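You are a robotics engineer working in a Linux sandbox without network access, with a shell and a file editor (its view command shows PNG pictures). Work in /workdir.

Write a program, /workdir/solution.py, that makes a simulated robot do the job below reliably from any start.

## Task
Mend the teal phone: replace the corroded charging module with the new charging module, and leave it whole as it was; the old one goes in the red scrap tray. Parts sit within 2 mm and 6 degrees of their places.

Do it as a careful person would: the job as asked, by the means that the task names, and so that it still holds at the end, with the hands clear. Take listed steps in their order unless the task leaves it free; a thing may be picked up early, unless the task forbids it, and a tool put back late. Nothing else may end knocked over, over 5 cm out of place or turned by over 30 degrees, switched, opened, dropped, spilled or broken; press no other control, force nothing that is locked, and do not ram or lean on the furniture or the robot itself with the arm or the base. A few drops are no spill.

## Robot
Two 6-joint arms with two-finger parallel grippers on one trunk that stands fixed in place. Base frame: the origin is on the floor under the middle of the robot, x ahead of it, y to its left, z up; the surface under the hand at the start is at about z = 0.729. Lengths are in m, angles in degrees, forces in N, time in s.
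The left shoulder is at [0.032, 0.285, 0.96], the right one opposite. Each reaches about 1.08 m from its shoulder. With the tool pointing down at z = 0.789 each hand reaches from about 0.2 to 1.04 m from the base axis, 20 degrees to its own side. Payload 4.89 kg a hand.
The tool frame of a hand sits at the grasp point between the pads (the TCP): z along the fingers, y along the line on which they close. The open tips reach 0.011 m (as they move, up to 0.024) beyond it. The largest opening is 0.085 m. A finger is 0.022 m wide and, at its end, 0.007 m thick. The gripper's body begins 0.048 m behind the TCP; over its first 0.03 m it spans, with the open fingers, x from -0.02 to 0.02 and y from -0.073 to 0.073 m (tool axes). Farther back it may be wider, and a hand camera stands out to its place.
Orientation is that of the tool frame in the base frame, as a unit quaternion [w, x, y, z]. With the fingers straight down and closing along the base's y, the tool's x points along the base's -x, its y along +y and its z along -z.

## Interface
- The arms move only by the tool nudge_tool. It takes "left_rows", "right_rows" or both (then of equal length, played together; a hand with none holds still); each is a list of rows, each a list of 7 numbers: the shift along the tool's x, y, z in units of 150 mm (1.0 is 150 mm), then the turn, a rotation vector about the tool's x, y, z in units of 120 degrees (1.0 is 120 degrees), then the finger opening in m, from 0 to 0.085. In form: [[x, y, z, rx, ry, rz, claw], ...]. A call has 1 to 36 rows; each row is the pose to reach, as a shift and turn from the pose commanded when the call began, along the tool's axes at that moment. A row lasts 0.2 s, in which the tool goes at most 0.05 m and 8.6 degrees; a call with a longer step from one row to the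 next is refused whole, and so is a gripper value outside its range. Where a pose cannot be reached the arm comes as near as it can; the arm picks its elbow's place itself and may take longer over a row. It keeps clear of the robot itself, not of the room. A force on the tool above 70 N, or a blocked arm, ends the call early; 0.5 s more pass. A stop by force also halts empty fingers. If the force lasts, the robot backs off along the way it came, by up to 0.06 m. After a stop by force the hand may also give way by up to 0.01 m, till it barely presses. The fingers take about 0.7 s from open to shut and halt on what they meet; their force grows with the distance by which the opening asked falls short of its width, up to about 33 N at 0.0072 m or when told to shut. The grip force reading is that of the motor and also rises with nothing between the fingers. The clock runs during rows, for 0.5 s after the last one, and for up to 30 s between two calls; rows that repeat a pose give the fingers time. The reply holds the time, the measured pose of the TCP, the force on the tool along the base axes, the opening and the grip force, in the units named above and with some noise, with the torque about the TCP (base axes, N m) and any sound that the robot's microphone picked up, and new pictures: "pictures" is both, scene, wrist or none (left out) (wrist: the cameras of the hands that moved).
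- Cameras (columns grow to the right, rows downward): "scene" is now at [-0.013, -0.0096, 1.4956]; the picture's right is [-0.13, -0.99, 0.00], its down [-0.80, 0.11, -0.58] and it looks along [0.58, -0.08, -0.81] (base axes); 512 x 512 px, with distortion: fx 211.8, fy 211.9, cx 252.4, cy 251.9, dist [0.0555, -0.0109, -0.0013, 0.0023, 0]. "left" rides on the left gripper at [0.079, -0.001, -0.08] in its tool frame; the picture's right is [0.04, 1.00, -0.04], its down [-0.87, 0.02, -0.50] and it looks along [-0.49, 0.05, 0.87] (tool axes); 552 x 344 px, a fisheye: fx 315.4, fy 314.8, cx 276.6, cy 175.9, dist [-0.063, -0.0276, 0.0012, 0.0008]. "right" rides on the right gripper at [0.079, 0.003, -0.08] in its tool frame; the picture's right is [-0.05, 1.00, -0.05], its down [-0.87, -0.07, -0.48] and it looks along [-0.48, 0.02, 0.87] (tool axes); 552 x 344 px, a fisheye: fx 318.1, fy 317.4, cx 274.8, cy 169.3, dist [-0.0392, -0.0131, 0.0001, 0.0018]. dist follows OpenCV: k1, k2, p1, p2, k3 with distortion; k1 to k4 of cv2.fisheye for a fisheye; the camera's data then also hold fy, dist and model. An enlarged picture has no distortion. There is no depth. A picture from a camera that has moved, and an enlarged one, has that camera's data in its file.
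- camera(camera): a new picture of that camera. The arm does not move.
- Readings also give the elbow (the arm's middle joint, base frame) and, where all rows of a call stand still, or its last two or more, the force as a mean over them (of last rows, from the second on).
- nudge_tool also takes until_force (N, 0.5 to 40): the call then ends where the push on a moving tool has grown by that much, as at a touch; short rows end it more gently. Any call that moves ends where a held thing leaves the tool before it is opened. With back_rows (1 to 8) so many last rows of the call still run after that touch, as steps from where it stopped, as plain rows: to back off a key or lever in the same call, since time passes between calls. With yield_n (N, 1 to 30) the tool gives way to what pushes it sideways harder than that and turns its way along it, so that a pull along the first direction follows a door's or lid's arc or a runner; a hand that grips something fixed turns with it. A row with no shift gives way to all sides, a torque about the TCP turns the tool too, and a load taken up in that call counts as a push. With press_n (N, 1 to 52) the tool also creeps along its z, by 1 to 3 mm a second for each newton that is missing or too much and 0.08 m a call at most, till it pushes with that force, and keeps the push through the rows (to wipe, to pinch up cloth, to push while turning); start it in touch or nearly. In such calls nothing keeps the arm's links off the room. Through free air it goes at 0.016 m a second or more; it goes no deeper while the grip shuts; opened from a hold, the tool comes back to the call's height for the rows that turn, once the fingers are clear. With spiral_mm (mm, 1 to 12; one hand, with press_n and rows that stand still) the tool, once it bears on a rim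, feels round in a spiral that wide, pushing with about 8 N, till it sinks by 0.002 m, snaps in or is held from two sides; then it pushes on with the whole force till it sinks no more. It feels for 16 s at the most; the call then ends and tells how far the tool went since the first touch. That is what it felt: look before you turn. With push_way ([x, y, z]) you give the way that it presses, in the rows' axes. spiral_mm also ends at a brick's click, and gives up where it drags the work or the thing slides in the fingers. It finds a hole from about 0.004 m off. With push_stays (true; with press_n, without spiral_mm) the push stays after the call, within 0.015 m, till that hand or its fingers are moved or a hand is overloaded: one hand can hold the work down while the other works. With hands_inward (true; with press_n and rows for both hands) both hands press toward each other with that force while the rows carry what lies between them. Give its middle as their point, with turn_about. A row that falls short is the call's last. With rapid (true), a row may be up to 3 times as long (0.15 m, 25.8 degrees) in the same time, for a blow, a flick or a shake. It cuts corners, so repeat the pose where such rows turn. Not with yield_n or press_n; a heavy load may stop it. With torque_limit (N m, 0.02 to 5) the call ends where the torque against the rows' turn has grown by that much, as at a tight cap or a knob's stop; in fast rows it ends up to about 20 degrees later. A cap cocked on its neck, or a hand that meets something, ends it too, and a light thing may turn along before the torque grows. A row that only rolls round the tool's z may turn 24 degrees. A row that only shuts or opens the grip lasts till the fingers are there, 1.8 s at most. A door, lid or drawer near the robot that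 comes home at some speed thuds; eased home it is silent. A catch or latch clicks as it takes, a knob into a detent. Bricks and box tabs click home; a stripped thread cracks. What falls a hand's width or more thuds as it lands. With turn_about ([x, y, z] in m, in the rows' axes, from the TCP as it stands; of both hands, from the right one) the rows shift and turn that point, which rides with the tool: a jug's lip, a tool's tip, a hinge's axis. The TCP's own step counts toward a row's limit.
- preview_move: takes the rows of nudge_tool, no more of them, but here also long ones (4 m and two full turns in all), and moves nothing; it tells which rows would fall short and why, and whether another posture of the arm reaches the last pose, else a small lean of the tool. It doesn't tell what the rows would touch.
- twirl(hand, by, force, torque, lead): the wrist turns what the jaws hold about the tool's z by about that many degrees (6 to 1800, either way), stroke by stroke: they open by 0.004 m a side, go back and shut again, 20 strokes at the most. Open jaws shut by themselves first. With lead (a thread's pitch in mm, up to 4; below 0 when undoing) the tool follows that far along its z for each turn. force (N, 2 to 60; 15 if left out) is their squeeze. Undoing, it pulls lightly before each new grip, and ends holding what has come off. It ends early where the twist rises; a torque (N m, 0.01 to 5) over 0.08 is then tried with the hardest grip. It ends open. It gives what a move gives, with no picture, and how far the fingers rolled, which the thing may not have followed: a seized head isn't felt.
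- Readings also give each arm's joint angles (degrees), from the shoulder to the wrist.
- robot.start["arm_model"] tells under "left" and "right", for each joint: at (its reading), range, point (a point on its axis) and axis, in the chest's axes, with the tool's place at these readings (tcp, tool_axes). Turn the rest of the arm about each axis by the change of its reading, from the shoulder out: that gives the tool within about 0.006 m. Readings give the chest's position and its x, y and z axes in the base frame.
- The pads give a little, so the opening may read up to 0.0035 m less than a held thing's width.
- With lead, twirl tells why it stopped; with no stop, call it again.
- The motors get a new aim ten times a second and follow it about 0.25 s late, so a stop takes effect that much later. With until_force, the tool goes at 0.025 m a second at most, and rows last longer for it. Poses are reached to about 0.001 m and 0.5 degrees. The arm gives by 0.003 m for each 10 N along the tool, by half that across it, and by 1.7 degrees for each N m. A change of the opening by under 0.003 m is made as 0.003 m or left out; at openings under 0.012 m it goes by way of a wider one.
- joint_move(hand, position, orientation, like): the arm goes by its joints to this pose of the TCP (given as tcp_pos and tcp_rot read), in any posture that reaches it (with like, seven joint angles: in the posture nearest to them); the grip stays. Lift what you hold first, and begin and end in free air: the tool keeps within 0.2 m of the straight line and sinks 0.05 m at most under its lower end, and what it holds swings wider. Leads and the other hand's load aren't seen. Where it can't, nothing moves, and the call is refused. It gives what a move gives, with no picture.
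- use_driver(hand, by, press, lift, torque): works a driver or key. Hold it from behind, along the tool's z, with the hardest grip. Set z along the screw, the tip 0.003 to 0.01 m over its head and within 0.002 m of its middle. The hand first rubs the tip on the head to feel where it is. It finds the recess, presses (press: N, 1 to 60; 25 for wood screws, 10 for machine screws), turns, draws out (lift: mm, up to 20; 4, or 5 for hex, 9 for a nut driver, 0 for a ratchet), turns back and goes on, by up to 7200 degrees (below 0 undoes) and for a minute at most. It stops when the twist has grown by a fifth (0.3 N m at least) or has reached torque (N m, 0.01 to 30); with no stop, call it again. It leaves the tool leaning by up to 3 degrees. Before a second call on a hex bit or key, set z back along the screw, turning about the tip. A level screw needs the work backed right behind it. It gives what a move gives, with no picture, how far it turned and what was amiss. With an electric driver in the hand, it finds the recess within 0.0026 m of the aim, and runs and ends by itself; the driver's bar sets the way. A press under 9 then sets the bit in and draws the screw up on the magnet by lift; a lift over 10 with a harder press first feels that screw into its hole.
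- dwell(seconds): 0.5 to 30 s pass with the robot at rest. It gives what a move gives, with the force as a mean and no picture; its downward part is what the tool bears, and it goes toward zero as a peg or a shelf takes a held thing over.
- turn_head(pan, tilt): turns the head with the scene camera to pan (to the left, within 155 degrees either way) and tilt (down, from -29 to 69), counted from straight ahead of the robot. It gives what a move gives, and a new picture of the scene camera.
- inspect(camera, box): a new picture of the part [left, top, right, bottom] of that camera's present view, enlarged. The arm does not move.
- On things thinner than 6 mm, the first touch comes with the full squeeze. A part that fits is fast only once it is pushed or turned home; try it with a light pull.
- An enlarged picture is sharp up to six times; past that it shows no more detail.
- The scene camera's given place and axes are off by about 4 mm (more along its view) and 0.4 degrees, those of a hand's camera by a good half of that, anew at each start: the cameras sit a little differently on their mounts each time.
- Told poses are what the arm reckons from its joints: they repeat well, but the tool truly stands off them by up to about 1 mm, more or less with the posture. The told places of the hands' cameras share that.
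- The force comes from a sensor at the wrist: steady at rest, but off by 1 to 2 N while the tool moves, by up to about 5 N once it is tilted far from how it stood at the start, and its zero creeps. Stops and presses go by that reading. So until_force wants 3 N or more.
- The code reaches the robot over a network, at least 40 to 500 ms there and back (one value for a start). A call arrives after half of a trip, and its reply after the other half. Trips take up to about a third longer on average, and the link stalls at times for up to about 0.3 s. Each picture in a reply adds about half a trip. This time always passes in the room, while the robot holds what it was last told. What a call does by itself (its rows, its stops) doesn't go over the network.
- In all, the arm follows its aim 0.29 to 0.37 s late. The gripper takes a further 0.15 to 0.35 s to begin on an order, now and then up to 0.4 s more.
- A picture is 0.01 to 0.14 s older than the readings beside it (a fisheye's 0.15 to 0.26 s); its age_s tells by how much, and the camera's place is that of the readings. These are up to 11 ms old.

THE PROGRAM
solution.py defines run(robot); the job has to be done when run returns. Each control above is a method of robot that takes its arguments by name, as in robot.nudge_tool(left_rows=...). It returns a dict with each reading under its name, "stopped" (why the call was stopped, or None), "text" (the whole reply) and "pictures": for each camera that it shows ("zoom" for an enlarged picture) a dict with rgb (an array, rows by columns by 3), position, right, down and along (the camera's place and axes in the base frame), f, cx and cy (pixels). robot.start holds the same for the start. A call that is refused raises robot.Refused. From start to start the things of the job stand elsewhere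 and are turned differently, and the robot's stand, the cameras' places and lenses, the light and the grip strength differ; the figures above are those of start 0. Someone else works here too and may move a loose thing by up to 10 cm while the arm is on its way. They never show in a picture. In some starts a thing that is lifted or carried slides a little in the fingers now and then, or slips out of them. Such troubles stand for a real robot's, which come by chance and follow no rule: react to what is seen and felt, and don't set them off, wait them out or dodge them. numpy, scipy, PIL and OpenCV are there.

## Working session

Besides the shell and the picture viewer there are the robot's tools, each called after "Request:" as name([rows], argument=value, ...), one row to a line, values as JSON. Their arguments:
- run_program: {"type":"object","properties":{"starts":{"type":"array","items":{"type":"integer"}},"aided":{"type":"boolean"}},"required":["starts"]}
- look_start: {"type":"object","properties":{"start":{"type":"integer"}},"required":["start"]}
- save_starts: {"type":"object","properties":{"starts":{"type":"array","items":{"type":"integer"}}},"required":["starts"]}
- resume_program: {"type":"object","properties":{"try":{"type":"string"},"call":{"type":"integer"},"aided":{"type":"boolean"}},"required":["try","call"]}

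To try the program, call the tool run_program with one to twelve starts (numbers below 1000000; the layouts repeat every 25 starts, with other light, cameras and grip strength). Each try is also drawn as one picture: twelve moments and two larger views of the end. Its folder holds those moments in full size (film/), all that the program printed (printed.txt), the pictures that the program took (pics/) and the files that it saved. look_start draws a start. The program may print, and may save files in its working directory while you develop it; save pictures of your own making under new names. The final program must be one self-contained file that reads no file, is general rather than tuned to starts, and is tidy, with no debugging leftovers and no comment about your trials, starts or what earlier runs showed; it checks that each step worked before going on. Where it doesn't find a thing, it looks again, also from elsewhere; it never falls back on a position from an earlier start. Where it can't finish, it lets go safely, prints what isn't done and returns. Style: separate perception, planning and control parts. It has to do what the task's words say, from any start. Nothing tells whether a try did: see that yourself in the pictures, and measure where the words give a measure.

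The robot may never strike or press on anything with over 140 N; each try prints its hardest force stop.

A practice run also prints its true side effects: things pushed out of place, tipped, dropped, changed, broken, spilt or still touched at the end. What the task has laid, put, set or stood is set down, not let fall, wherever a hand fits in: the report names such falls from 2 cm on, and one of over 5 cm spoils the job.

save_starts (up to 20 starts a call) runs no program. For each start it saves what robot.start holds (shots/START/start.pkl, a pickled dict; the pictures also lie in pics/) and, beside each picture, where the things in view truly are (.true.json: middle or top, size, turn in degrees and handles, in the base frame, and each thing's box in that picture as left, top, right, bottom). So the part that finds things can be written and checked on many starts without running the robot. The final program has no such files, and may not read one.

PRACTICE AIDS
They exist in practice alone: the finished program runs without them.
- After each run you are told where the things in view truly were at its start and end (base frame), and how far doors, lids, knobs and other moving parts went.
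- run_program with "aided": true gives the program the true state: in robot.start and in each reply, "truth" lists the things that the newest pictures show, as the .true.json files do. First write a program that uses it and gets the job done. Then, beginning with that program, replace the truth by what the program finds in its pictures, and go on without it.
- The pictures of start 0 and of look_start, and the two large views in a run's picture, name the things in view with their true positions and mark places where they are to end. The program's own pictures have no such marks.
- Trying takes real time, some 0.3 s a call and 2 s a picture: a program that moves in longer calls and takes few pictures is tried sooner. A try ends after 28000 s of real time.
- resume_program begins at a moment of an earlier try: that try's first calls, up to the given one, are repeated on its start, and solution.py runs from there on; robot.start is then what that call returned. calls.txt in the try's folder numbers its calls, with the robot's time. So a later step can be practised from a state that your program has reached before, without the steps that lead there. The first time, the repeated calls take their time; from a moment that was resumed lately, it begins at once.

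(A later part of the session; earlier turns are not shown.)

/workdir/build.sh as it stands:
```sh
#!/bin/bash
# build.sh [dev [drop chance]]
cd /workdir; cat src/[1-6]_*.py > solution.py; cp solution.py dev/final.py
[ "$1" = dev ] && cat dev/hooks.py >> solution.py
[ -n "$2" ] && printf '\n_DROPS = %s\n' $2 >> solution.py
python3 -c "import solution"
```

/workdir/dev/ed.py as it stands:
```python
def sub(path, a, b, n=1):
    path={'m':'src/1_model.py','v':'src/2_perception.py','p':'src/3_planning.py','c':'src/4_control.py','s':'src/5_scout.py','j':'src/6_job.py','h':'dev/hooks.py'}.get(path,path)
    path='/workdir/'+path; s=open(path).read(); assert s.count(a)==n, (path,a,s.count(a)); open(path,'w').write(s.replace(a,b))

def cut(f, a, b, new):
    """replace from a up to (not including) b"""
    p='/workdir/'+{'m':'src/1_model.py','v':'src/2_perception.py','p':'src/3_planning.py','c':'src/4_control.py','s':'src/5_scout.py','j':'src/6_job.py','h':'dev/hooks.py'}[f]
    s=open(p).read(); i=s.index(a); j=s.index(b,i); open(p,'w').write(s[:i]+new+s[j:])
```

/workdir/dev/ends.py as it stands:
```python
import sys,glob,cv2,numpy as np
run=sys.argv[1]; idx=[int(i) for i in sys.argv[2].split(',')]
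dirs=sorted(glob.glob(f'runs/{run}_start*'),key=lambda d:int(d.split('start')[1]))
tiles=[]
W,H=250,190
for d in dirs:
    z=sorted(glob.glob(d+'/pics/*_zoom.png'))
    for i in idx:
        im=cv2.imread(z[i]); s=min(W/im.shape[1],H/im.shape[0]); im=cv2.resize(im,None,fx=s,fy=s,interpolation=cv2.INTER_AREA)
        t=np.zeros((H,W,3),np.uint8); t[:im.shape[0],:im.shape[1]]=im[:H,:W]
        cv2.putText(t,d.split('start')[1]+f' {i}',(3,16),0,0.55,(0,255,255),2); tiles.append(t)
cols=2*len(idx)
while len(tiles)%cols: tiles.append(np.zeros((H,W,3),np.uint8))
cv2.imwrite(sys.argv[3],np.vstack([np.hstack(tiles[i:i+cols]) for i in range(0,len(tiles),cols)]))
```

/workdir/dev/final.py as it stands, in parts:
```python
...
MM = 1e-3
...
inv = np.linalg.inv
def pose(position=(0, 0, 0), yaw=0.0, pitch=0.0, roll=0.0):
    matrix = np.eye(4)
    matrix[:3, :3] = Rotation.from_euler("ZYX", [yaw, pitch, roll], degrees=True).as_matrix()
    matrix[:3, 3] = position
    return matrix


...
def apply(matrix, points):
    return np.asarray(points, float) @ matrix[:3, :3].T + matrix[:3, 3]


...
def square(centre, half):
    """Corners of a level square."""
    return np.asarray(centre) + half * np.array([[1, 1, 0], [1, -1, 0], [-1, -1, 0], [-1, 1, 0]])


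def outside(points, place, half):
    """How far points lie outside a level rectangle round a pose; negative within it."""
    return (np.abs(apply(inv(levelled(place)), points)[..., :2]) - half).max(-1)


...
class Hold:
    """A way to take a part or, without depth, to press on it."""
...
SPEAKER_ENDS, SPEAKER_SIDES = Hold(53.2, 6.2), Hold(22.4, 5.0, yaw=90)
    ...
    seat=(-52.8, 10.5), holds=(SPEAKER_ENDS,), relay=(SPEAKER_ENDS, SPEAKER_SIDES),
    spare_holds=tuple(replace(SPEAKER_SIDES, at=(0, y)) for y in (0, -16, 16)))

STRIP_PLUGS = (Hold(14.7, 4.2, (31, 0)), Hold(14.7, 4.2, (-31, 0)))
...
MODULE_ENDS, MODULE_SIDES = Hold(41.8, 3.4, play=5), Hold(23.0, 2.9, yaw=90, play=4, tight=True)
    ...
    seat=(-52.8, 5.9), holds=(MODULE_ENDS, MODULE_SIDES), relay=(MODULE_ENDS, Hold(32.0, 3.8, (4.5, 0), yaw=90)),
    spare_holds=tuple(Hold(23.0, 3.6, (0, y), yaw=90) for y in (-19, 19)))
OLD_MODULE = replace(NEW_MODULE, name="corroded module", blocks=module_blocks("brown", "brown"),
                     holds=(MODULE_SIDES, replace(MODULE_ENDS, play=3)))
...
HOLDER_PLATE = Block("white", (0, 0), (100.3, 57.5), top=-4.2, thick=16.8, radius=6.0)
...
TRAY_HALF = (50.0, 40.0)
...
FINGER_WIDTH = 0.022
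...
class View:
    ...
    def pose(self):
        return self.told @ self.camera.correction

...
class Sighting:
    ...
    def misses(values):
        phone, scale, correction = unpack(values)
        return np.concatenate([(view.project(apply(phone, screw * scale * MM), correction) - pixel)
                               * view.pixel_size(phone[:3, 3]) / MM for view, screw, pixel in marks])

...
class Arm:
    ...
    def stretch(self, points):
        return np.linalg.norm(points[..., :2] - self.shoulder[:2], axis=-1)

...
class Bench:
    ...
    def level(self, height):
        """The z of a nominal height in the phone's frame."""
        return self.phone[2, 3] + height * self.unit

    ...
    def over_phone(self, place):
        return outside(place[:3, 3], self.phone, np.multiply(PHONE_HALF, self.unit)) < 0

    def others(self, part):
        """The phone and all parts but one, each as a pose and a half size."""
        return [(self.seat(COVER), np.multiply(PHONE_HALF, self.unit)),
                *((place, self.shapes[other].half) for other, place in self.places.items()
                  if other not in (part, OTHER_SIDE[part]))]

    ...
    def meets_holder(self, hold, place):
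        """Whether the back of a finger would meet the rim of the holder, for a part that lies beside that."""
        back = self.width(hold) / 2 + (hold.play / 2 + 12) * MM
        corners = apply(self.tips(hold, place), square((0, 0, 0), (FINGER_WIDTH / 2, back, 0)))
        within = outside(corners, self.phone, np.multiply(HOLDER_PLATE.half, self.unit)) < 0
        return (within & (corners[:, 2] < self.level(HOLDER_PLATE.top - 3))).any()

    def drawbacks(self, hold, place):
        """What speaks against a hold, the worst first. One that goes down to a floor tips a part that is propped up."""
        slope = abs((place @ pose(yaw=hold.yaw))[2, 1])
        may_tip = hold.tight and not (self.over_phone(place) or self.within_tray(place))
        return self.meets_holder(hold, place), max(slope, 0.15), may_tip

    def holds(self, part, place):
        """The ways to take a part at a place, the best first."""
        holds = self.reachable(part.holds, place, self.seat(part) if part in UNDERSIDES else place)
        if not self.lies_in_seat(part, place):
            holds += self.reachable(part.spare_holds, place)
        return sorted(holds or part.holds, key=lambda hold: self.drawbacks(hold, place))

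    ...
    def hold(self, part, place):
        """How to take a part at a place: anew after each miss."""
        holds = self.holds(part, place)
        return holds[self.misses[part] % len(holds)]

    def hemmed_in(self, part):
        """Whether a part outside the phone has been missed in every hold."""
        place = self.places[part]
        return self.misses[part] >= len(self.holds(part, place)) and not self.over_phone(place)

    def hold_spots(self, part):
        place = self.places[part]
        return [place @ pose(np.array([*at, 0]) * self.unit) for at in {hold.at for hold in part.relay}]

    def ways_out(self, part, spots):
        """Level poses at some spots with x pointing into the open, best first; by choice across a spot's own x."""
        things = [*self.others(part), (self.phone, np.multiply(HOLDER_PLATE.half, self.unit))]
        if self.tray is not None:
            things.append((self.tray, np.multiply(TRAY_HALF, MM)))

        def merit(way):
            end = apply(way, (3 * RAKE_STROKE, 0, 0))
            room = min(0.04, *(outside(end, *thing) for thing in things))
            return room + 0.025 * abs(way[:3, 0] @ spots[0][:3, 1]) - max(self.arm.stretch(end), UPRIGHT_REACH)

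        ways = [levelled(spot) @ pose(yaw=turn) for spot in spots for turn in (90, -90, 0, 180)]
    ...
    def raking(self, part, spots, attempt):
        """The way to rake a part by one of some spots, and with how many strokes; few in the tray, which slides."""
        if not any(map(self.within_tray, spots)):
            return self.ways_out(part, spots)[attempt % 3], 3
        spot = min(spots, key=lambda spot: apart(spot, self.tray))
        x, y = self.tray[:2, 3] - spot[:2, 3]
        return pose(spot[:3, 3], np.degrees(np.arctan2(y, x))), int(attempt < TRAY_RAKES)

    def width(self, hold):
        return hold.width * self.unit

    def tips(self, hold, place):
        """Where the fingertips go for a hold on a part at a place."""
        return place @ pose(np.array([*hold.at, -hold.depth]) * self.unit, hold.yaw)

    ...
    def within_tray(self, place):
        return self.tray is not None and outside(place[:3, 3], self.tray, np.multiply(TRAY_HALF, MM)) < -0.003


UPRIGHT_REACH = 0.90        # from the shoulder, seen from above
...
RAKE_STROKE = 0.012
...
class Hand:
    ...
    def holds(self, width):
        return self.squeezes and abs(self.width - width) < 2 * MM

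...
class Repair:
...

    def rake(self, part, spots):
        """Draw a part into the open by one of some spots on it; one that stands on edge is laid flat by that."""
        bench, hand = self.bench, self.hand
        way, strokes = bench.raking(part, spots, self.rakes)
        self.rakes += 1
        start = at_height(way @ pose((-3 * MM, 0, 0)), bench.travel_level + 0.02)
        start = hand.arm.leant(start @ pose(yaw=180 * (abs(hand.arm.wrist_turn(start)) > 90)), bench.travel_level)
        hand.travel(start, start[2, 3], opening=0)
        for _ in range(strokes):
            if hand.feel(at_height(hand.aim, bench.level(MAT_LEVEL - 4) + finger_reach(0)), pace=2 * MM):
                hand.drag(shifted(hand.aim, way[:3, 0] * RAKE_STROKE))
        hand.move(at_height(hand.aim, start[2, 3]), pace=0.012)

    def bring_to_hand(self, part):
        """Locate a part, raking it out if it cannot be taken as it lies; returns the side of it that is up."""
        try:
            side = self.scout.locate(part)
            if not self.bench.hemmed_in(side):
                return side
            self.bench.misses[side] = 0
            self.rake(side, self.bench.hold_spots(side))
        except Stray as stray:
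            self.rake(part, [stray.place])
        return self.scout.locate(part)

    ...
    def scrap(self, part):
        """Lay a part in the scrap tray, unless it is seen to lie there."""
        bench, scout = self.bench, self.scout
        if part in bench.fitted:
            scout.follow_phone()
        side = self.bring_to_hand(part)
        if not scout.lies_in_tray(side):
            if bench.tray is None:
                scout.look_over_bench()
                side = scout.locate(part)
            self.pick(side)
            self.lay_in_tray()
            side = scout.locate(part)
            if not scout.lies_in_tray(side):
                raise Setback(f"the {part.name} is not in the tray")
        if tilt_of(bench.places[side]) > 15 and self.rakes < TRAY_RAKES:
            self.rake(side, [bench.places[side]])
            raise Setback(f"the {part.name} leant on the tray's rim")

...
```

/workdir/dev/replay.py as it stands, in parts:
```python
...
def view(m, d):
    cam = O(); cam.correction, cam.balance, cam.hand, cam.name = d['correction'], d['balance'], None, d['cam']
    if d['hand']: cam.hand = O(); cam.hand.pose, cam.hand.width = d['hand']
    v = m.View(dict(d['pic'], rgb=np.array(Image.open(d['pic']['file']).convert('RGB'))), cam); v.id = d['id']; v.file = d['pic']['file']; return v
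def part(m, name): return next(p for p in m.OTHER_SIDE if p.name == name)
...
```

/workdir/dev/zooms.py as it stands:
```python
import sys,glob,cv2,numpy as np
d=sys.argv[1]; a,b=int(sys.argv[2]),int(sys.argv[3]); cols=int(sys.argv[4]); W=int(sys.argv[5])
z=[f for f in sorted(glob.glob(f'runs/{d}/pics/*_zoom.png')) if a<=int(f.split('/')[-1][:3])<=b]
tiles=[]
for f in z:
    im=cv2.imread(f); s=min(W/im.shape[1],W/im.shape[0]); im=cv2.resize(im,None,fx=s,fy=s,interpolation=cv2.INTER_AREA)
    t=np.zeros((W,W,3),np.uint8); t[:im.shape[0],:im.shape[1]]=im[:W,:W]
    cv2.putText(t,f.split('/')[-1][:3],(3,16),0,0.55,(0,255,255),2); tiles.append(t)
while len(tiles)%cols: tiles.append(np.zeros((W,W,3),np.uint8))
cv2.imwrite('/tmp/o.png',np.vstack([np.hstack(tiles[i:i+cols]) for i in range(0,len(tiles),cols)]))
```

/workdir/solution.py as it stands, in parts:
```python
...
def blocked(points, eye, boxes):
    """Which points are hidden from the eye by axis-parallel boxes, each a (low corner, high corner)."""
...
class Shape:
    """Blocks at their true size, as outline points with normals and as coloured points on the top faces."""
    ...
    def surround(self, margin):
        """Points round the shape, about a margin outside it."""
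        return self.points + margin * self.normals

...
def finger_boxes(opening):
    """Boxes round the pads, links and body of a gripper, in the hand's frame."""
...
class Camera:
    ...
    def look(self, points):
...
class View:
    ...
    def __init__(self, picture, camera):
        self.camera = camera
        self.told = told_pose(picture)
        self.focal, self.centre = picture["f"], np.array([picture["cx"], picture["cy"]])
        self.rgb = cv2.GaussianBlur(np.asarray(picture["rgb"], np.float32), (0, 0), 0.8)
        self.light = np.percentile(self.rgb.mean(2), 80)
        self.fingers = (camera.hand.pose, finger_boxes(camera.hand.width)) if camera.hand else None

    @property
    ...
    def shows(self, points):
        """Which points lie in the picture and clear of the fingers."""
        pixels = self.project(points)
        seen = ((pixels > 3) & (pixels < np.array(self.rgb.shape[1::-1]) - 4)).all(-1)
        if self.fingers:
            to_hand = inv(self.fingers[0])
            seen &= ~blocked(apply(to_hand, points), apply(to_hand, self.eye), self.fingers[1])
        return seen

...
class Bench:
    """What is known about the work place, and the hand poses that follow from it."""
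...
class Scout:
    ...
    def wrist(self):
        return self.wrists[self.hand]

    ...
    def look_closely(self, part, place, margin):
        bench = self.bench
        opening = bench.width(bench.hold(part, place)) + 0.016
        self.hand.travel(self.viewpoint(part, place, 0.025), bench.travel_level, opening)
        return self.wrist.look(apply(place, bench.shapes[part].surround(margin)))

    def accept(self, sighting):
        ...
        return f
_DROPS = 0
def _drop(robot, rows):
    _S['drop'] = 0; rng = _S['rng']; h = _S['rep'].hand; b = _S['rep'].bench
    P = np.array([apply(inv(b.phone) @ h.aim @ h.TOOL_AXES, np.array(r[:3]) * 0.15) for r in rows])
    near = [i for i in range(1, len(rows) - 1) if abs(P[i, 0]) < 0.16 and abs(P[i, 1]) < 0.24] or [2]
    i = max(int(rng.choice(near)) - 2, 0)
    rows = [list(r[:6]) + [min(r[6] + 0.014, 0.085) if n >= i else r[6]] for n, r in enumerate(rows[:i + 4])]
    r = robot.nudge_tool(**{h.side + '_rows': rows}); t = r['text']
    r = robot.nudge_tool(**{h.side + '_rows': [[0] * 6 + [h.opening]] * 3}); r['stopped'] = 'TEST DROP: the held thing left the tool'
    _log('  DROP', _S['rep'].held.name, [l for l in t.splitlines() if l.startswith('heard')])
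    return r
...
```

```bash
cd /workdir && PYTHONPATH=dev python3 - <<'E'
from ed import sub
sub('m','''    spare_holds=tuple(replace(SPEAKER_SIDES, at=(0, y)) for y in (0, -16, 16)))
''','''    spare_holds=(*(replace(SPEAKER_SIDES, at=(0, y)) for y in (0, -16, 16)),
                 *(replace(SPEAKER_ENDS, at=(x, 0)) for x in (-11, 11))))
''')
sub('m','''    spare_holds=tuple(Hold(23.0, 3.6, (0, y), yaw=90) for y in (-19, 19)))
''','''    spare_holds=(*(Hold(23.0, 3.6, (0, y), yaw=90) for y in (-19, 19)),
                 *(replace(MODULE_ENDS, at=(x, 0)) for x in (-12, 12))))
''')
sub('p','''        corners = apply(self.tips(hold, place), square((0, 0, 0), (FINGER_WIDTH / 2, back, 0)))
        within = outside(corners, self.phone, np.multiply(HOLDER_PLATE.half, self.unit)) < 0
        return (within & (corners[:, 2] < self.level(HOLDER_PLATE.top - 3))).any()

    def drawbacks(self, hold, place):
        """What speaks against a hold, the worst first. One that goes down to a floor tips a part that is propped up."""
        slope = abs((place @ pose(yaw=hold.yaw))[2, 1])
        may_tip = hold.tight and not (self.over_phone(place) or self.within_tray(place))
        return self.meets_holder(hold, place), max(slope, 0.15), may_tip
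''','''        edges = [square((0, 0, up * MM), (FINGER_WIDTH / 2, back, 0)) for up in range(0, 21, 2)]
        edges = apply(self.tips(hold, place), np.vstack(edges))
        within = outside(edges, self.phone, np.multiply(HOLDER_PLATE.half, self.unit)) < 0
        return (within & (edges[:, 2] < self.level(HOLDER_PLATE.top - 3))).any()

    def drawbacks(self, hold, place):
        """What speaks against a hold, the worst first. One that goes down to a floor tips a part that is propped up."""
        slope = abs((place @ pose(yaw=hold.yaw))[2, 1])
        may_tip = hold.tight and not (self.over_phone(place) or self.within_tray(place))
        return self.meets_holder(hold, place), max(slope, 0.15), may_tip
''')
old=open('src/3_plan.py').read() if False else None
sub('p','''        """Whether a part outside the phone has been missed in every hold."""
        place = self.places[part]
        return self.misses[part] >= len(self.holds(part, place)) and not self.over_phone(place)

    def hold_spots(self, part):
        place = self.places[part]
        return [place @ pose(np.array([*at, 0]) * self.unit) for at in {hold.at for hold in part.relay}]

    def ways_out(self, part, spots):
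        """Level poses at some spots with x pointing into the open, best first; by choice across a spot's own x."""
        things = [*self.others(part), (self.phone, np.multiply(HOLDER_PLATE.half, self.unit))]
        if self.tray is not None:
            things.append((self.tray, np.multiply(TRAY_HALF, MM)))

        def merit(way):
            end = apply(way, (3 * RAKE_STROKE, 0, 0))
            room = min(0.04, *(outside(end, *thing) for thing in things))
            return room + 0.025 * abs(way[:3, 0] @ spots[0][:3, 1]) - max(self.arm.stretch(end), UPRIGHT_REACH)
''','''        """Whether a part outside the phone has been missed in every hold for which the holder leaves room."""
        place = self.places[part]
        clear = sum(not self.meets_holder(hold, place) for hold in self.holds(part, place))
        return self.misses[part] >= np.clip(clear, 1, 4) and not self.over_phone(place)

    def room_at(self, point, part):
        """How far a point lies from the holder, the tray and all parts but one."""
        things = [*self.others(part), (self.phone, np.multiply(HOLDER_PLATE.half, self.unit))]
        if self.tray is not None:
            things.append((self.tray, np.multiply(TRAY_HALF, MM)))
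        return min(outside(point, *thing) for thing in things)

    def ways_out(self, part, spots):
        """Level poses at some spots with x pointing into the open, best first; by choice across a spot's own x."""
        def merit(way):
            end = apply(way, (3 * RAKE_STROKE, 0, 0))
            room = min(self.room_at(end, part), 0.04)
            return room + 0.025 * abs(way[:3, 0] @ spots[0][:3, 1]) - max(self.arm.stretch(end), UPRIGHT_REACH)
''')
sub('p','''    def width(self, hold):
''','''    def freeing(self, part, attempt):
        """How to rake a part that is hemmed in: by turns from above and, where the fingers have room, from behind."""
        place, pushes = self.places[part], []
        for way in self.ways_out(part, [place]):
            extent = apply(inv(way) @ place, self.shapes[part].points)[:, 0]
            behind, ahead = way @ pose((extent.min() - 0.012, 0, 0)), apply(way, (4 * RAKE_STROKE, 0, 0))
            if self.room_at(behind[:3, 3], part) > 0.012 and self.room_at(ahead, part) > 0:
                pushes.append(behind)
        if attempt % 2 and pushes:
            return pushes[attempt // 2 % len(pushes)], 4
        spots = [place @ pose(np.array([*at, 0]) * self.unit) for at in {hold.at for hold in part.relay}]
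        return self.raking(part, spots, attempt)

    def width(self, hold):
''')
sub('j','''    def rake(self, part, spots):
        """Draw a part into the open by one of some spots on it; one that stands on edge is laid flat by that."""
        bench, hand = self.bench, self.hand
        way, strokes = bench.raking(part, spots, self.rakes)
''','''    def rake(self, way, strokes):
        """Draw closed fingers along a way, to bring a part into the open or to lay one flat that stands on edge."""
        bench, hand = self.bench, self.hand
''')
sub('j','''            self.rake(side, self.bench.hold_spots(side))
        except Stray as stray:
            self.rake(part, [stray.place])
''','''            self.rake(*self.bench.freeing(side, self.rakes))
        except Stray as stray:
            self.rake(*self.bench.raking(part, [stray.place], self.rakes))
''')
sub('j','''self.rake(side, [bench.places[side]])''','''self.rake(*bench.raking(side, [bench.places[side]], self.rakes))''')
E
python3 dev/resume.py -n 1 060_start322:124
cat > dev/brief.sh <<'E'
#!/bin/bash
awk '/  fit/{last=$0;next} /  search/{next} {if(last!="")print last; last=""; print}' /workdir/runs/$1/log.txt | sed -e 's/err \[[^]]*\]//' -e 's/chg (.*//' -e 's/: the force on the tool changed.*/TOUCH/' | awk -v a=${2:-0} -v b=${3:-9999} '$1>=a && $1<=b' | cut -c1-160
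E
chmod +x dev/brief.sh
```

```text
060_start322 real call 124
```

Request:
resume_program(try="059_start322", call=144)

```text
start 322: the program ran to its end; ended at 417 s after 70 calls; force stops 0; side effects: none; picture: runs/062_start322/film.png
truly, at the start (base frame, m): phone body middle [0.648, 0.077, 0.768], turned -82.0 degrees; charging module middle [0.602, -0.03, 0.756], turned 86.0 degrees; teal back cover middle [0.648, 0.077, 0.772], turned -82.0 degrees; scrap top [0.712, -0.14, 0.75], turned -55.0 degrees; phone holder middle [0.648, 0.077, 0.755], turned -82.0 degrees; port repair parts board middle [0.658, 0.107, 0.746], turned -84.0 degrees; red scrap tray middle [0.712, -0.14, 0.756], turned -55.0 degrees; port repair leaflet middle [0.929, 0.133, 0.87], turned -82.0 degrees
truly, at the end (base frame, m): phone body middle [0.648, 0.077, 0.768], turned -82.0 degrees; charging module middle [0.603, 0.071, 0.769], turned -82.0 degrees; link strip middle [0.336, 0.187, 0.741], turned -82.0 degrees; speaker box middle [0.479, -0.045, 0.742], turned -82.0 degrees; flat battery middle [0.438, 0.21, 0.741], turned -82.0 degrees; teal back cover middle [0.419, 0.071, 0.743], turned -82.0 degrees; corroded charging module middle [0.715, -0.142, 0.752], turned -145.0 degrees; scrap top [0.712, -0.14, 0.75], turned -55.0 degrees
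Trying again: stopped in row 6 (left hand): the held thing left the tool; the commanded pose is now the measured one
The phone is mended and the corroded module lies in the scrap tray.
```

```bash
cd /workdir && dev/brief.sh 062_start322 8 45
```

```text
  8 302.6   fit new module [4] score 0.72 seat (4.4 -70.6 -17.9 | -104.2 -20.1 -0.2) 
  8 302.6  -grasp new module
  9 306.0     mvL   tip (-48.4 -79.9 23.6 | -104.1 -19.9 -0.2)  w 45.1/44.9 g 0 f [1.4 0.1 0. ] 
 10 308.5     mvL F tip (-48.6 -79.8 -4.7 | -104.1 -20.4 -0.2)  w 45.1/44.9 g 0 f [ 0.5 -0.8  0.9] 
 11 310.4     mvL F tip (-48.6 -82.0 -10.9 | -104.1 -20.4 -0.2)  w 45.1/44.9 g 0 f [ 1.6 -0.2  0.8] 
 12 312.3     mvL   tip (-48.6 -82.1 -11.5 | -104.1 -20.4 -0.2)  w 40.0/37.9 g 18 f [1.8 0.1 0.9] 
 13 313.6     mvL   tip (-48.6 -82.1 -11.5 | -104.1 -20.4 -0.2)  w 40.0/34.9 g 24 f [ 1.6 -0.1  0.4] 
 13 313.6   hold Hold(width=41.8, depth=3.4, at=(12, 0), yaw=0.0, play=5, tight=False, lean=0)
 14 315.0     mvL   tip (-48.6 -82.1 -3.6 | -104.1 -20.4 -0.2)  w 40.0/34.9 g 24 f [ 1.8 -0.3 -0.6] 
 14 315.0  -carry
 15 316.7     mvL   tip (-48.9 -81.6 16.1 | -104.2 -0.4 0.1)  w 40.0/34.9 g 24 f [0.9 0.8 0.3] 
 16 321.2     mvL   tip (-163.2 239.7 15.3 | 0.1 -0.2 -0.1)  w 40.0/34.9 g 24 f [1.3 0.  0.2] 
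 17 321.2   fit new module [5] score 0.95 seat (-124.4 239.5 12.9 | 0.8 2.0 0.5) 
 17 321.2   slide new module (-0.3 0.1 -0.1 | 0.8 1.9 0.7)
 17 321.2  -lower
 18 322.3     mvL   tip (-162.8 239.6 15.1 | -0.5 -2.3 -0.4)  w 40.0/34.9 g 24 f [1.  0.  0.6] 
 19 325.4     mvL F tip (-162.3 239.7 -22.4 | -0.5 -2.3 -0.4)  w 40.0/34.9 g 24 f [ 0.6  0.7 -0.1] 
 20 327.2     mvL F tip (-162.4 239.4 -26.1 | -0.5 -2.3 -0.4)  w 40.0/34.9 g 23 f [0.8 0.4 0.6] TOUCH
 21 328.5     mvL F tip (-162.5 239.5 -26.2 | -0.5 -2.3 -0.4)  w 40.0/34.9 g 24 f [0.8 0.6 0.8] TOUCH
 21 328.5   rest -0.4
 22 330.0     mvL   tip (-162.6 239.5 -25.5 | -0.5 -2.3 -0.4)  w 44.8/44.9 g 0 f [0.6 0.5 0.5] 
 23 331.5     mvL   tip (-162.6 239.2 22.3 | -0.5 -2.3 -0.4)  w 44.8/44.9 g 0 f [ 0.9  0.4 -0.5] 
 24 334.0     mvL   tip (-174.5 240.0 24.2 | 0.1 -0.2 -0.2)  w 55.9/55.9 g 0 f [0.9 0.4 0. ] 
 25 334.0   fit new module [6] score 0.94 seat (-122.5 239.5 -30.6 | 0.3 -1.5 0.4) 
 25 334.0  -grasp new module
 26 336.7     mvL   tip (-173.6 239.9 22.3 | 0.1 -0.1 -0.2)  w 44.8/44.9 g 0 f [0.8 0.1 0. ] 
 27 339.8     mvL F tip (-172.7 239.5 -20.9 | 0.5 0.2 -0.1)  w 44.8/44.9 g 0 f [0.5 0.  0.7] 
 28 341.7     mvL F tip (-172.8 239.7 -27.2 | 0.5 0.4 -0.1)  w 45.1/44.9 g 0 f [0.  0.3 0.8] 
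 29 343.6     mvL   tip (-172.7 239.3 -27.1 | 0.4 0.2 0.2)  w 40.0/37.9 g 18 f [ 0.  -0.9  3.6] 
 30 345.0     mvL   tip (-172.7 239.3 -27.1 | 0.4 0.2 0.2)  w 40.0/34.9 g 24 f [ 0.1 -0.7  3.4] 
 30 345.0   hold Hold(width=41.8, depth=3.4, at=(0, 0), yaw=0.0, play=5, tight=False, lean=0)
 31 346.3     mvL   tip (-172.9 239.6 -20.3 | 0.4 0.2 0.2)  w 40.0/34.9 g 23 f [0.1 0.  0.6] 
 31 346.3  -carry
 32 348.0     mvL   tip (-141.8 179.5 15.9 | 0.5 0.2 0.6)  w 35.2/34.9 g 0 f [ 0.8 -0.1  0.5] : the held thing left the tool; the comman
 32 348.0 PRINT Trying again: stopped in row 6 (left hand): the held thing left the tool; the commanded pose is now the measured one
 32 348.0  -let_go
 33 349.7     mvL   tip (-142.0 179.0 17.2 | 0.5 0.2 0.5)  w 45.1/44.9 g 0 f [0.7 0.2 0.8] 
 34 350.6     mvL   tip (-142.0 179.0 29.5 | 0.5 0.2 0.5)  w 45.1/44.9 g 0 f [ 0.6  0.  -0.2] 
 34 350.6 == put_in new module
 35 351.6     mvL   tip (-142.0 179.1 38.2 | 0.5 0.2 0.5)  w 45.1/44.9 g 0 f [ 0.6 -0.1 -0.3] 
 36 356.3     mvL   tip (0.4 24.7 81.2 | 84.7 0.1 0.2)  w 11.8/12.0 g 0 f [0.3 0.5 0.2] 
 37 356.3   screws 7 4 4
 37 356.3   follow (0.0 0.0 0.0 | 0.0 0.0 0.0) 0.00
 38 361.1     mvL   tip (-142.0 179.3 42.2 | 0.6 -0.1 -0.0)  w 55.9/55.9 g 0 f [ 0.7 -0.3  0.5] 
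 39 361.1   fit new module [8] score 0.00 seat (-91.6 179.6 13.1 | 0.4 -0.0 0.3) 
 39 361.1  -hunt new module
 39 361.1  -seek new module
 40 364.4     mvL   tip (-182.5 179.2 136.8 | 0.3 0.0 0.0)  w 84.7/85.0 g 0 f [0.3 0.4 0.2] 
 41 364.4   fit new module [9] score 0.96 seat (-109.6 222.5 -31.4 | -2.0 -1.9 -0.7) 
 42 368.6     mvL   tip (-161.1 222.5 24.2 | -1.8 0.2 -0.1)  w 55.9/55.9 g 0 f [ 0.8 -0.1  0.9] 
 43 368.6   fit new module [10] score 0.96 seat (-110.0 221.9 -30.1 | -1.6 -0.9 0.6) 
 43 368.6  -grasp new module
 44 371.8     mvL   tip (-160.1 222.4 22.1 | -1.8 0.2 -0.1)  w 44.8/44.9 g 0 f [0.7 0.  0. ] 
 45 374.9     mvL F tip (-160.2 221.6 -21.0 | -1.8 -0.3 -0.1)  w 44.8/44.9 g 0 f [ 0.6 -0.1  1. ] 
```

```bash
cd /workdir && grep -n "\.fingers" src/*.py dev/*.py | grep -v final; PYTHONPATH=dev python3 - <<'E'
from ed import sub
sub('v','''        self.fingers = (camera.hand.pose, finger_boxes(camera.hand.width)) if camera.hand else None
''','''        self.screens = [(camera.hand.pose, finger_boxes(camera.hand.width))] if camera.hand else []
''')
sub('v','''        """Which points lie in the picture and clear of the fingers."""
''','''        """Which points lie in the picture and behind none of the screens, each a frame with boxes in it."""
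''')
sub('v','''        if self.fingers:
            to_hand = inv(self.fingers[0])
            seen &= ~blocked(apply(to_hand, points), apply(to_hand, self.eye), self.fingers[1])
''','''        for frame, boxes in self.screens:
            seen &= ~blocked(apply(inv(frame), points), apply(inv(frame), self.eye), boxes)
''')
sub('s','''        return self.wrist.look(apply(place, bench.shapes[part].surround(margin)))
''','''        view = self.wrist.look(apply(place, bench.shapes[part].surround(margin)))
        view.screens.append((bench.phone, Shape([HOLDER_PLATE], bench.scale).solids))
        return view
''')
sub('h','''    i = max(int(rng.choice(near)) - 2, 0)
''','''    if _RIM: near = [i for i in near if -0.005 < max(abs(P[i, 0]) - 0.097, abs(P[i, 1]) - 0.056) < 0.035] or near
    i = max(int(rng.choice(near)) - 2, 0)
''')
sub('h','''_DROPS = 0
''','''_DROPS = 0; _RIM = 0
''')
E
python3 dev/resume.py -n 1 060_start322:124
cat >> solution.py <<'E'

_h0 = Bench.holds
Bench.holds = lambda b, p, pl: [h for h in _h0(b, p, pl) if abs(h.at[0]) != 12]
E
```

```text
src/2_perception.py:58:        self.fingers = (camera.hand.pose, finger_boxes(camera.hand.width)) if camera.hand else None
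src/2_perception.py:83:        if self.fingers:
src/2_perception.py:84:            to_hand = inv(self.fingers[0])
src/2_perception.py:85:            seen &= ~blocked(apply(to_hand, points), apply(to_hand, self.eye), self.fingers[1])
060_start322 real call 124
```

Request:
resume_program(try="059_start322", call=144)

```text
start 322: the program ran to its end; ended at 509 s after 108 calls; force stops 0; side effects: none; picture: runs/063_start322/film.png
truly, at the start (base frame, m): phone body middle [0.648, 0.077, 0.768], turned -82.0 degrees; charging module middle [0.602, -0.03, 0.756], turned 86.0 degrees; teal back cover middle [0.648, 0.077, 0.772], turned -82.0 degrees; scrap top [0.712, -0.14, 0.75], turned -55.0 degrees; phone holder middle [0.648, 0.077, 0.755], turned -82.0 degrees; port repair parts board middle [0.658, 0.107, 0.746], turned -84.0 degrees; red scrap tray middle [0.712, -0.14, 0.756], turned -55.0 degrees; port repair leaflet middle [0.929, 0.133, 0.87], turned -82.0 degrees
truly, at the end (base frame, m): phone body middle [0.648, 0.077, 0.768], turned -83.0 degrees; charging module middle [0.603, 0.071, 0.769], turned -83.0 degrees; link strip middle [0.336, 0.187, 0.741], turned -82.0 degrees; speaker box middle [0.479, -0.045, 0.742], turned -82.0 degrees; flat battery middle [0.438, 0.21, 0.741], turned -82.0 degrees; teal back cover middle [0.419, 0.071, 0.743], turned -82.0 degrees; corroded charging module middle [0.715, -0.142, 0.752], turned -145.0 degrees; scrap top [0.712, -0.14, 0.75], turned -55.0 degrees
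Trying again: the fingers do not get down beside the new module
Trying again: the fingers do not get down beside the new module
Trying again: stopped in row 14 (left hand): the held thing left the tool; the commanded pose is now the measured one
The phone is mended and the corroded module lies in the scrap tray.
```

```bash
cd /workdir && dev/brief.sh 063_start322 8 80 | grep -v "screws\|follow"
```

```text
  8 302.5   fit new module [4] score 0.83 seat (4.3 -70.6 -17.6 | -104.2 -18.5 -0.1) 
  8 302.5  -grasp new module
  9 305.9     mvL   tip (-46.0 -69.5 23.3 | -104.0 -18.5 -0.2)  w 45.1/44.9 g 0 f [1.4 0.1 0.6] 
 10 308.2     mvL F tip (-45.8 -69.6 -0.3 | -104.0 -18.6 -0.3)  w 45.1/44.9 g 1 f [ 1.2 -0.7  1.3] TOUCH
 11 309.2     mvL F tip (-45.8 -69.6 -0.2 | -104.0 -18.6 -0.3)  w 45.1/44.9 g 0 f [ 1.6 -1.   1.1] TOUCH
 11 309.2 PRINT Trying again: the fingers do not get down beside the new module
 11 309.2  -let_go
 12 310.5     mvL   tip (-45.8 -69.6 -0.2 | -104.0 -18.5 -0.2)  w 45.1/44.9 g 0 f [ 1.6 -0.7  0.3] 
 13 311.8     mvL   tip (-45.7 -69.7 20.1 | -104.0 -18.5 -0.2)  w 45.1/44.9 g 0 f [ 0.6 -0.2  0. ] 
 13 311.8 == put_in new module
 14 312.8     mvL   tip (-46.1 -69.4 39.3 | -104.0 -18.5 -0.2)  w 45.1/44.9 g 0 f [ 1.4 -0.5  0. ] 
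 15 320.1     mvL   tip (0.7 24.5 80.9 | 84.7 0.1 -0.2)  w 12.6/12.0 g 0 f [ 1.3  0.7 -0.5] 
 17 325.1     mvL   tip (-62.5 -59.8 20.6 | -14.3 0.0 0.1)  w 38.5/38.0 g 0 f [1.6 0.6 0.2] 
 18 325.1   fit new module [6] score 0.97 seat (4.7 -70.8 -18.7 | -104.3 -18.7 0.6) 
 18 325.1  -rake
 19 326.2     mvL   tip (-62.5 -59.6 40.9 | -14.3 0.0 0.1)  w 38.5/38.0 g 0 f [0.8 0.1 0.1] 
 20 328.9     mvL   tip (-49.8 -73.9 39.7 | -14.3 0.0 0.1)  w 0.0/0.0 g 29 f [ 0.5 -0.4  0.4] 
 21 335.1     mvL F tip (-49.6 -73.9 -9.7 | -14.3 0.0 0.1)  w 0.0/0.0 g 30 f [0.8 0.3 0.8] )TOUCH
 22 336.2     mvL F tip (-49.6 -73.9 -9.7 | -14.3 0.0 0.1)  w 0.0/0.0 g 30 f [0.8 0.1 0.6] TOUCH
 23 337.6     mvL F tip (-47.3 -74.2 -9.9 | -14.3 0.0 0.1)  w 0.0/0.0 g 29 f [1.1 0.6 0.8] TOUCH
 24 338.7     mvL F tip (-47.5 -74.2 -9.9 | -14.3 0.0 0.1)  w 0.0/0.0 g 30 f [1.1 0.7 1.3] TOUCH
 25 339.8     mvL F tip (-47.5 -74.2 -9.9 | -14.3 0.0 0.1)  w 0.0/0.0 g 30 f [1.  0.7 1.4] TOUCH
 26 342.2     mvL F tip (-36.5 -77.3 -9.8 | -14.4 0.2 0.1)  w 0.0/0.0 g 30 f [-3.8  0.5  5.6] 
 27 343.4     mvL F tip (-36.4 -77.2 -9.8 | -14.3 0.1 0.1)  w 0.0/0.0 g 29 f [-1.  -0.2  1.9] TOUCH
 28 344.5     mvL F tip (-36.3 -77.2 -9.7 | -14.3 0.0 0.1)  w 0.0/0.0 g 29 f [-0.6 -0.6  0.5] TOUCH
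 29 346.8     mvL F tip (-24.7 -80.2 -11.8 | -14.3 0.0 0.1)  w 0.0/0.0 g 30 f [-0.2 -0.2  2.2] 
 30 348.7     mvL   tip (-24.5 -80.0 39.6 | -14.3 0.0 0.1)  w 0.0/0.0 g 29 f [0.3 0.1 0.5] 
 31 353.7     mvL   tip (-43.8 -65.4 23.8 | -104.2 -0.1 0.1)  w 56.2/55.9 g 0 f [-0.1 -0.2  0. ] 
 32 353.7   fit new module [7] score 0.80 seat (5.9 -71.3 -18.0 | -104.6 -18.5 0.2) 
 32 353.7  -grasp new module
 33 356.7     mvL   tip (-43.9 -69.3 23.9 | -104.5 -18.4 -0.2)  w 45.1/44.9 g 0 f [ 0.5 -0.8  0.7] 
 34 359.1     mvL F tip (-44.1 -69.8 -0.5 | -104.4 -18.4 -0.3)  w 45.5/44.9 g 0 f [ 0.1 -0.1  1.1] TOUCH
 35 360.1     mvL F tip (-44.0 -69.9 -0.4 | -104.4 -18.4 -0.2)  w 45.5/44.9 g 1 f [ 0.4 -0.1  0.8] TOUCH
 35 360.1 PRINT Trying again: the fingers do not get down beside the new module
 35 360.1  -let_go
 36 361.5     mvL   tip (-44.0 -69.8 -0.3 | -104.7 -18.3 0.4)  w 45.1/44.9 g 1 f [ 1.  -0.2  0.6] 
 37 362.8     mvL   tip (-43.7 -70.0 19.5 | -104.6 -18.4 0.3)  w 45.1/44.9 g 0 f [ 0.9 -0.2 -0.4] 
 37 362.8 == put_in new module
 38 363.7     mvL   tip (-43.5 -69.6 39.6 | -104.8 -18.4 0.8)  w 45.1/44.9 g 0 f [ 1.1 -0.6 -0.9] 
 39 371.0     mvL   tip (-0.2 25.1 80.8 | 85.0 0.1 -0.1)  w 12.6/12.0 g 0 f [ 0.8 -0.1  0.3] 
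 41 376.3     mvL   tip (-60.4 -60.4 21.1 | -14.6 -0.1 -0.1)  w 38.5/38.0 g 0 f [ 0.2  0.1 -0.1] 
 42 376.3   fit new module [9] score 0.98 seat (6.3 -71.2 -19.0 | -104.8 -18.6 0.7) 
 42 376.3  -rake
 43 377.3     mvL   tip (-60.7 -60.3 41.1 | -14.6 -0.1 -0.1)  w 38.5/38.0 g 0 f [0.  0.6 0. ] 
 44 380.1     mvL   tip (-10.0 -79.5 39.8 | -14.6 -0.1 -0.1)  w 0.0/0.0 g 29 f [-0.1 -0.4  0.3] 
 45 387.2     mvL F tip (-10.4 -79.5 -19.7 | -14.6 -0.1 -0.1)  w 0.0/0.0 g 30 f [0.3 0.5 1.5] )TOUCH
 46 388.4     mvL F tip (-10.4 -79.5 -19.7 | -14.6 -0.1 -0.1)  w 0.0/0.0 g 30 f [0.4 0.3 1.3] TOUCH
 47 390.7     mvL F tip (-21.8 -76.7 -19.7 | -14.6 -0.2 -0.1)  w 0.0/0.0 g 29 f [ 1.5 -0.1  2.7] 
 48 391.8     mvL F tip (-22.0 -76.6 -19.8 | -14.6 -0.1 -0.1)  w 0.0/0.0 g 30 f [ 0.5 -0.1  1.3] TOUCH
 49 392.9     mvL F tip (-22.0 -76.6 -19.8 | -14.6 -0.1 -0.1)  w 0.0/0.0 g 30 f [0.  0.1 0.8] TOUCH
 50 395.3     mvL F tip (-32.4 -73.9 -19.7 | -14.6 -0.4 -0.1)  w 0.0/0.0 g 29 f [ 3.3 -0.8  3.7] 
 51 396.4     mvL F tip (-32.6 -74.0 -19.8 | -14.6 -0.1 -0.1)  w 0.0/0.0 g 29 f [ 0.6 -0.1  0.7] TOUCH
 52 397.5     mvL F tip (-33.0 -74.1 -19.6 | -14.6 -0.1 -0.1)  w 0.0/0.0 g 29 f [0.5 0.1 0.6] TOUCH
 53 399.9     mvL F tip (-43.9 -70.9 -19.6 | -14.6 -0.4 -0.2)  w 0.0/0.0 g 29 f [ 4.  -0.9  2.8] 
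 54 401.0     mvL F tip (-45.2 -70.7 -19.4 | -14.6 -0.1 -0.1)  w 0.0/0.0 g 30 f [ 1.7  0.6 -0.5] TOUCH
 55 402.1     mvL F tip (-45.5 -70.7 -19.4 | -14.6 -0.1 -0.1)  w 0.0/0.0 g 29 f [ 1.2  0.5 -0.4] TOUCH
 56 404.4     mvL F tip (-54.9 -68.4 -19.5 | -14.6 -0.4 -0.1)  w 0.0/0.0 g 29 f [ 5.  -1.3  3.6] 
 57 406.4     mvL   tip (-56.8 -67.4 37.4 | -14.6 -0.1 -0.1)  w 0.0/0.0 g 30 f [ 0.5  0.6 -0.1] 
 58 411.5     mvL   tip (-44.2 -64.4 21.5 | -104.5 -0.1 -0.2)  w 55.5/55.9 g 0 f [-0.2  0.5  0.2] 
 59 411.5   fit new module [10] score 0.11 seat (4.4 -69.8 -19.5 | -98.0 -18.2 -1.5) 
 59 411.5  -hunt new module
 59 411.5  -seek new module
 60 419.1     mvL   tip (-45.1 -129.3 104.7 | 89.8 0.0 0.0)  w 85.1/85.0 g 0 f [-0.5  0.5  0.4] 
 61 419.1   fit new module [11] score 0.87 seat (-36.7 -70.0 -15.2 | -95.8 -3.3 0.9) 
 62 427.6     mvL   tip (-88.2 -68.2 23.5 | -95.8 0.0 0.0)  w 56.2/55.9 g 0 f [0.4 0.6 0.5] 
 63 427.6   fit new module [12] score 0.91 seat (-38.2 -66.4 -20.9 | -95.5 0.3 0.3) 
 63 427.6  -grasp new module
 64 430.6     mvL   tip (-88.7 -66.1 21.4 | -95.6 -0.0 0.0)  w 45.1/44.9 g 0 f [ 0.3  0.5 -0.2] 
 65 433.3     mvL F tip (-88.7 -66.4 -11.7 | -95.6 -0.0 0.0)  w 45.1/44.9 g 0 f [ 0.5 -0.3  0.6] 
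 66 435.2     mvL F tip (-88.9 -66.2 -18.0 | -95.6 -0.0 0.0)  w 45.1/44.9 g 0 f [-0.6 -0.1  0.3] 
 67 437.1     mvL   tip (-88.9 -66.2 -18.6 | -95.6 -0.0 0.0)  w 40.0/37.9 g 18 f [-0.7  0.1  0.4] 
 68 438.4     mvL   tip (-88.9 -66.2 -18.6 | -95.6 -0.0 0.0)  w 40.0/34.9 g 24 f [-0.7  0.   0.3] 
 68 438.4   hold Hold(width=41.8, depth=3.4, at=(0, 0), yaw=0.0, play=5, tight=False, lean=0)
 69 439.8     mvL   tip (-88.8 -66.2 -11.2 | -95.6 -0.0 0.0)  w 40.0/34.9 g 24 f [ 0.2 -0.4 -0.6] 
 69 439.8  -carry
 70 443.2     mvL   tip (-53.3 -4.4 14.4 | -6.0 0.1 0.0)  w 33.3/34.9 g 0 f [ 0.5 -0.4  0.2] ): the held thing left the tool; the comma
 70 443.2 PRINT Trying again: stopped in row 14 (left hand): the held thing left the tool; the commanded pose is now the measured one
 70 443.2  -let_go
 71 444.7     mvL   tip (-53.3 -4.6 16.0 | -6.0 0.1 0.0)  w 45.1/44.9 g 0 f [ 0.3 -0.2  0.2] 
 72 445.6     mvL   tip (-53.2 -4.5 28.2 | -6.0 0.1 0.0)  w 45.1/44.9 g 0 f [0.5 0.1 0.3] 
 72 445.6 == put_in new module
 73 446.6     mvL   tip (-53.6 -4.4 38.2 | -6.0 0.1 0.0)  w 45.1/44.9 g 0 f [0.8 0.  0. ] 
 74 451.5     mvL   tip (-0.1 24.7 80.6 | 85.2 -0.2 -0.0)  w 11.8/12.0 g 0 f [-0.5  0.3  1. ] 
 76 456.7     mvL   tip (-53.3 -3.8 43.4 | -6.0 -0.2 -0.0)  w 55.9/55.9 g 0 f [1.3 0.1 0.4] 
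 77 456.7   fit new module [14] score 0.13 seat (-2.2 -2.3 13.7 | -6.7 -0.3 0.4) 
 77 456.7  -hunt new module
 77 456.7  -seek new module
 78 460.2     mvL   tip (-93.2 -4.0 136.6 | 0.0 0.0 -0.1)  w 85.1/85.0 g 0 f [ 0.3 -0.6 -0.8] 
 79 460.2   fit new module [15] score 0.94 seat (-7.0 -15.2 1.8 | -31.0 -1.4 -1.7) 
 80 464.6     mvL   tip (-57.2 -14.7 31.8 | -31.0 0.4 0.0)  w 55.9/55.9 g 0 f [0.2 0.2 0.2] 
```

```bash
cd /workdir; ./build.sh dev 0.9; echo "_RIM = 1" >> solution.py; awk 'length>120' dev/final.py | wc -l
```

```text
0
```

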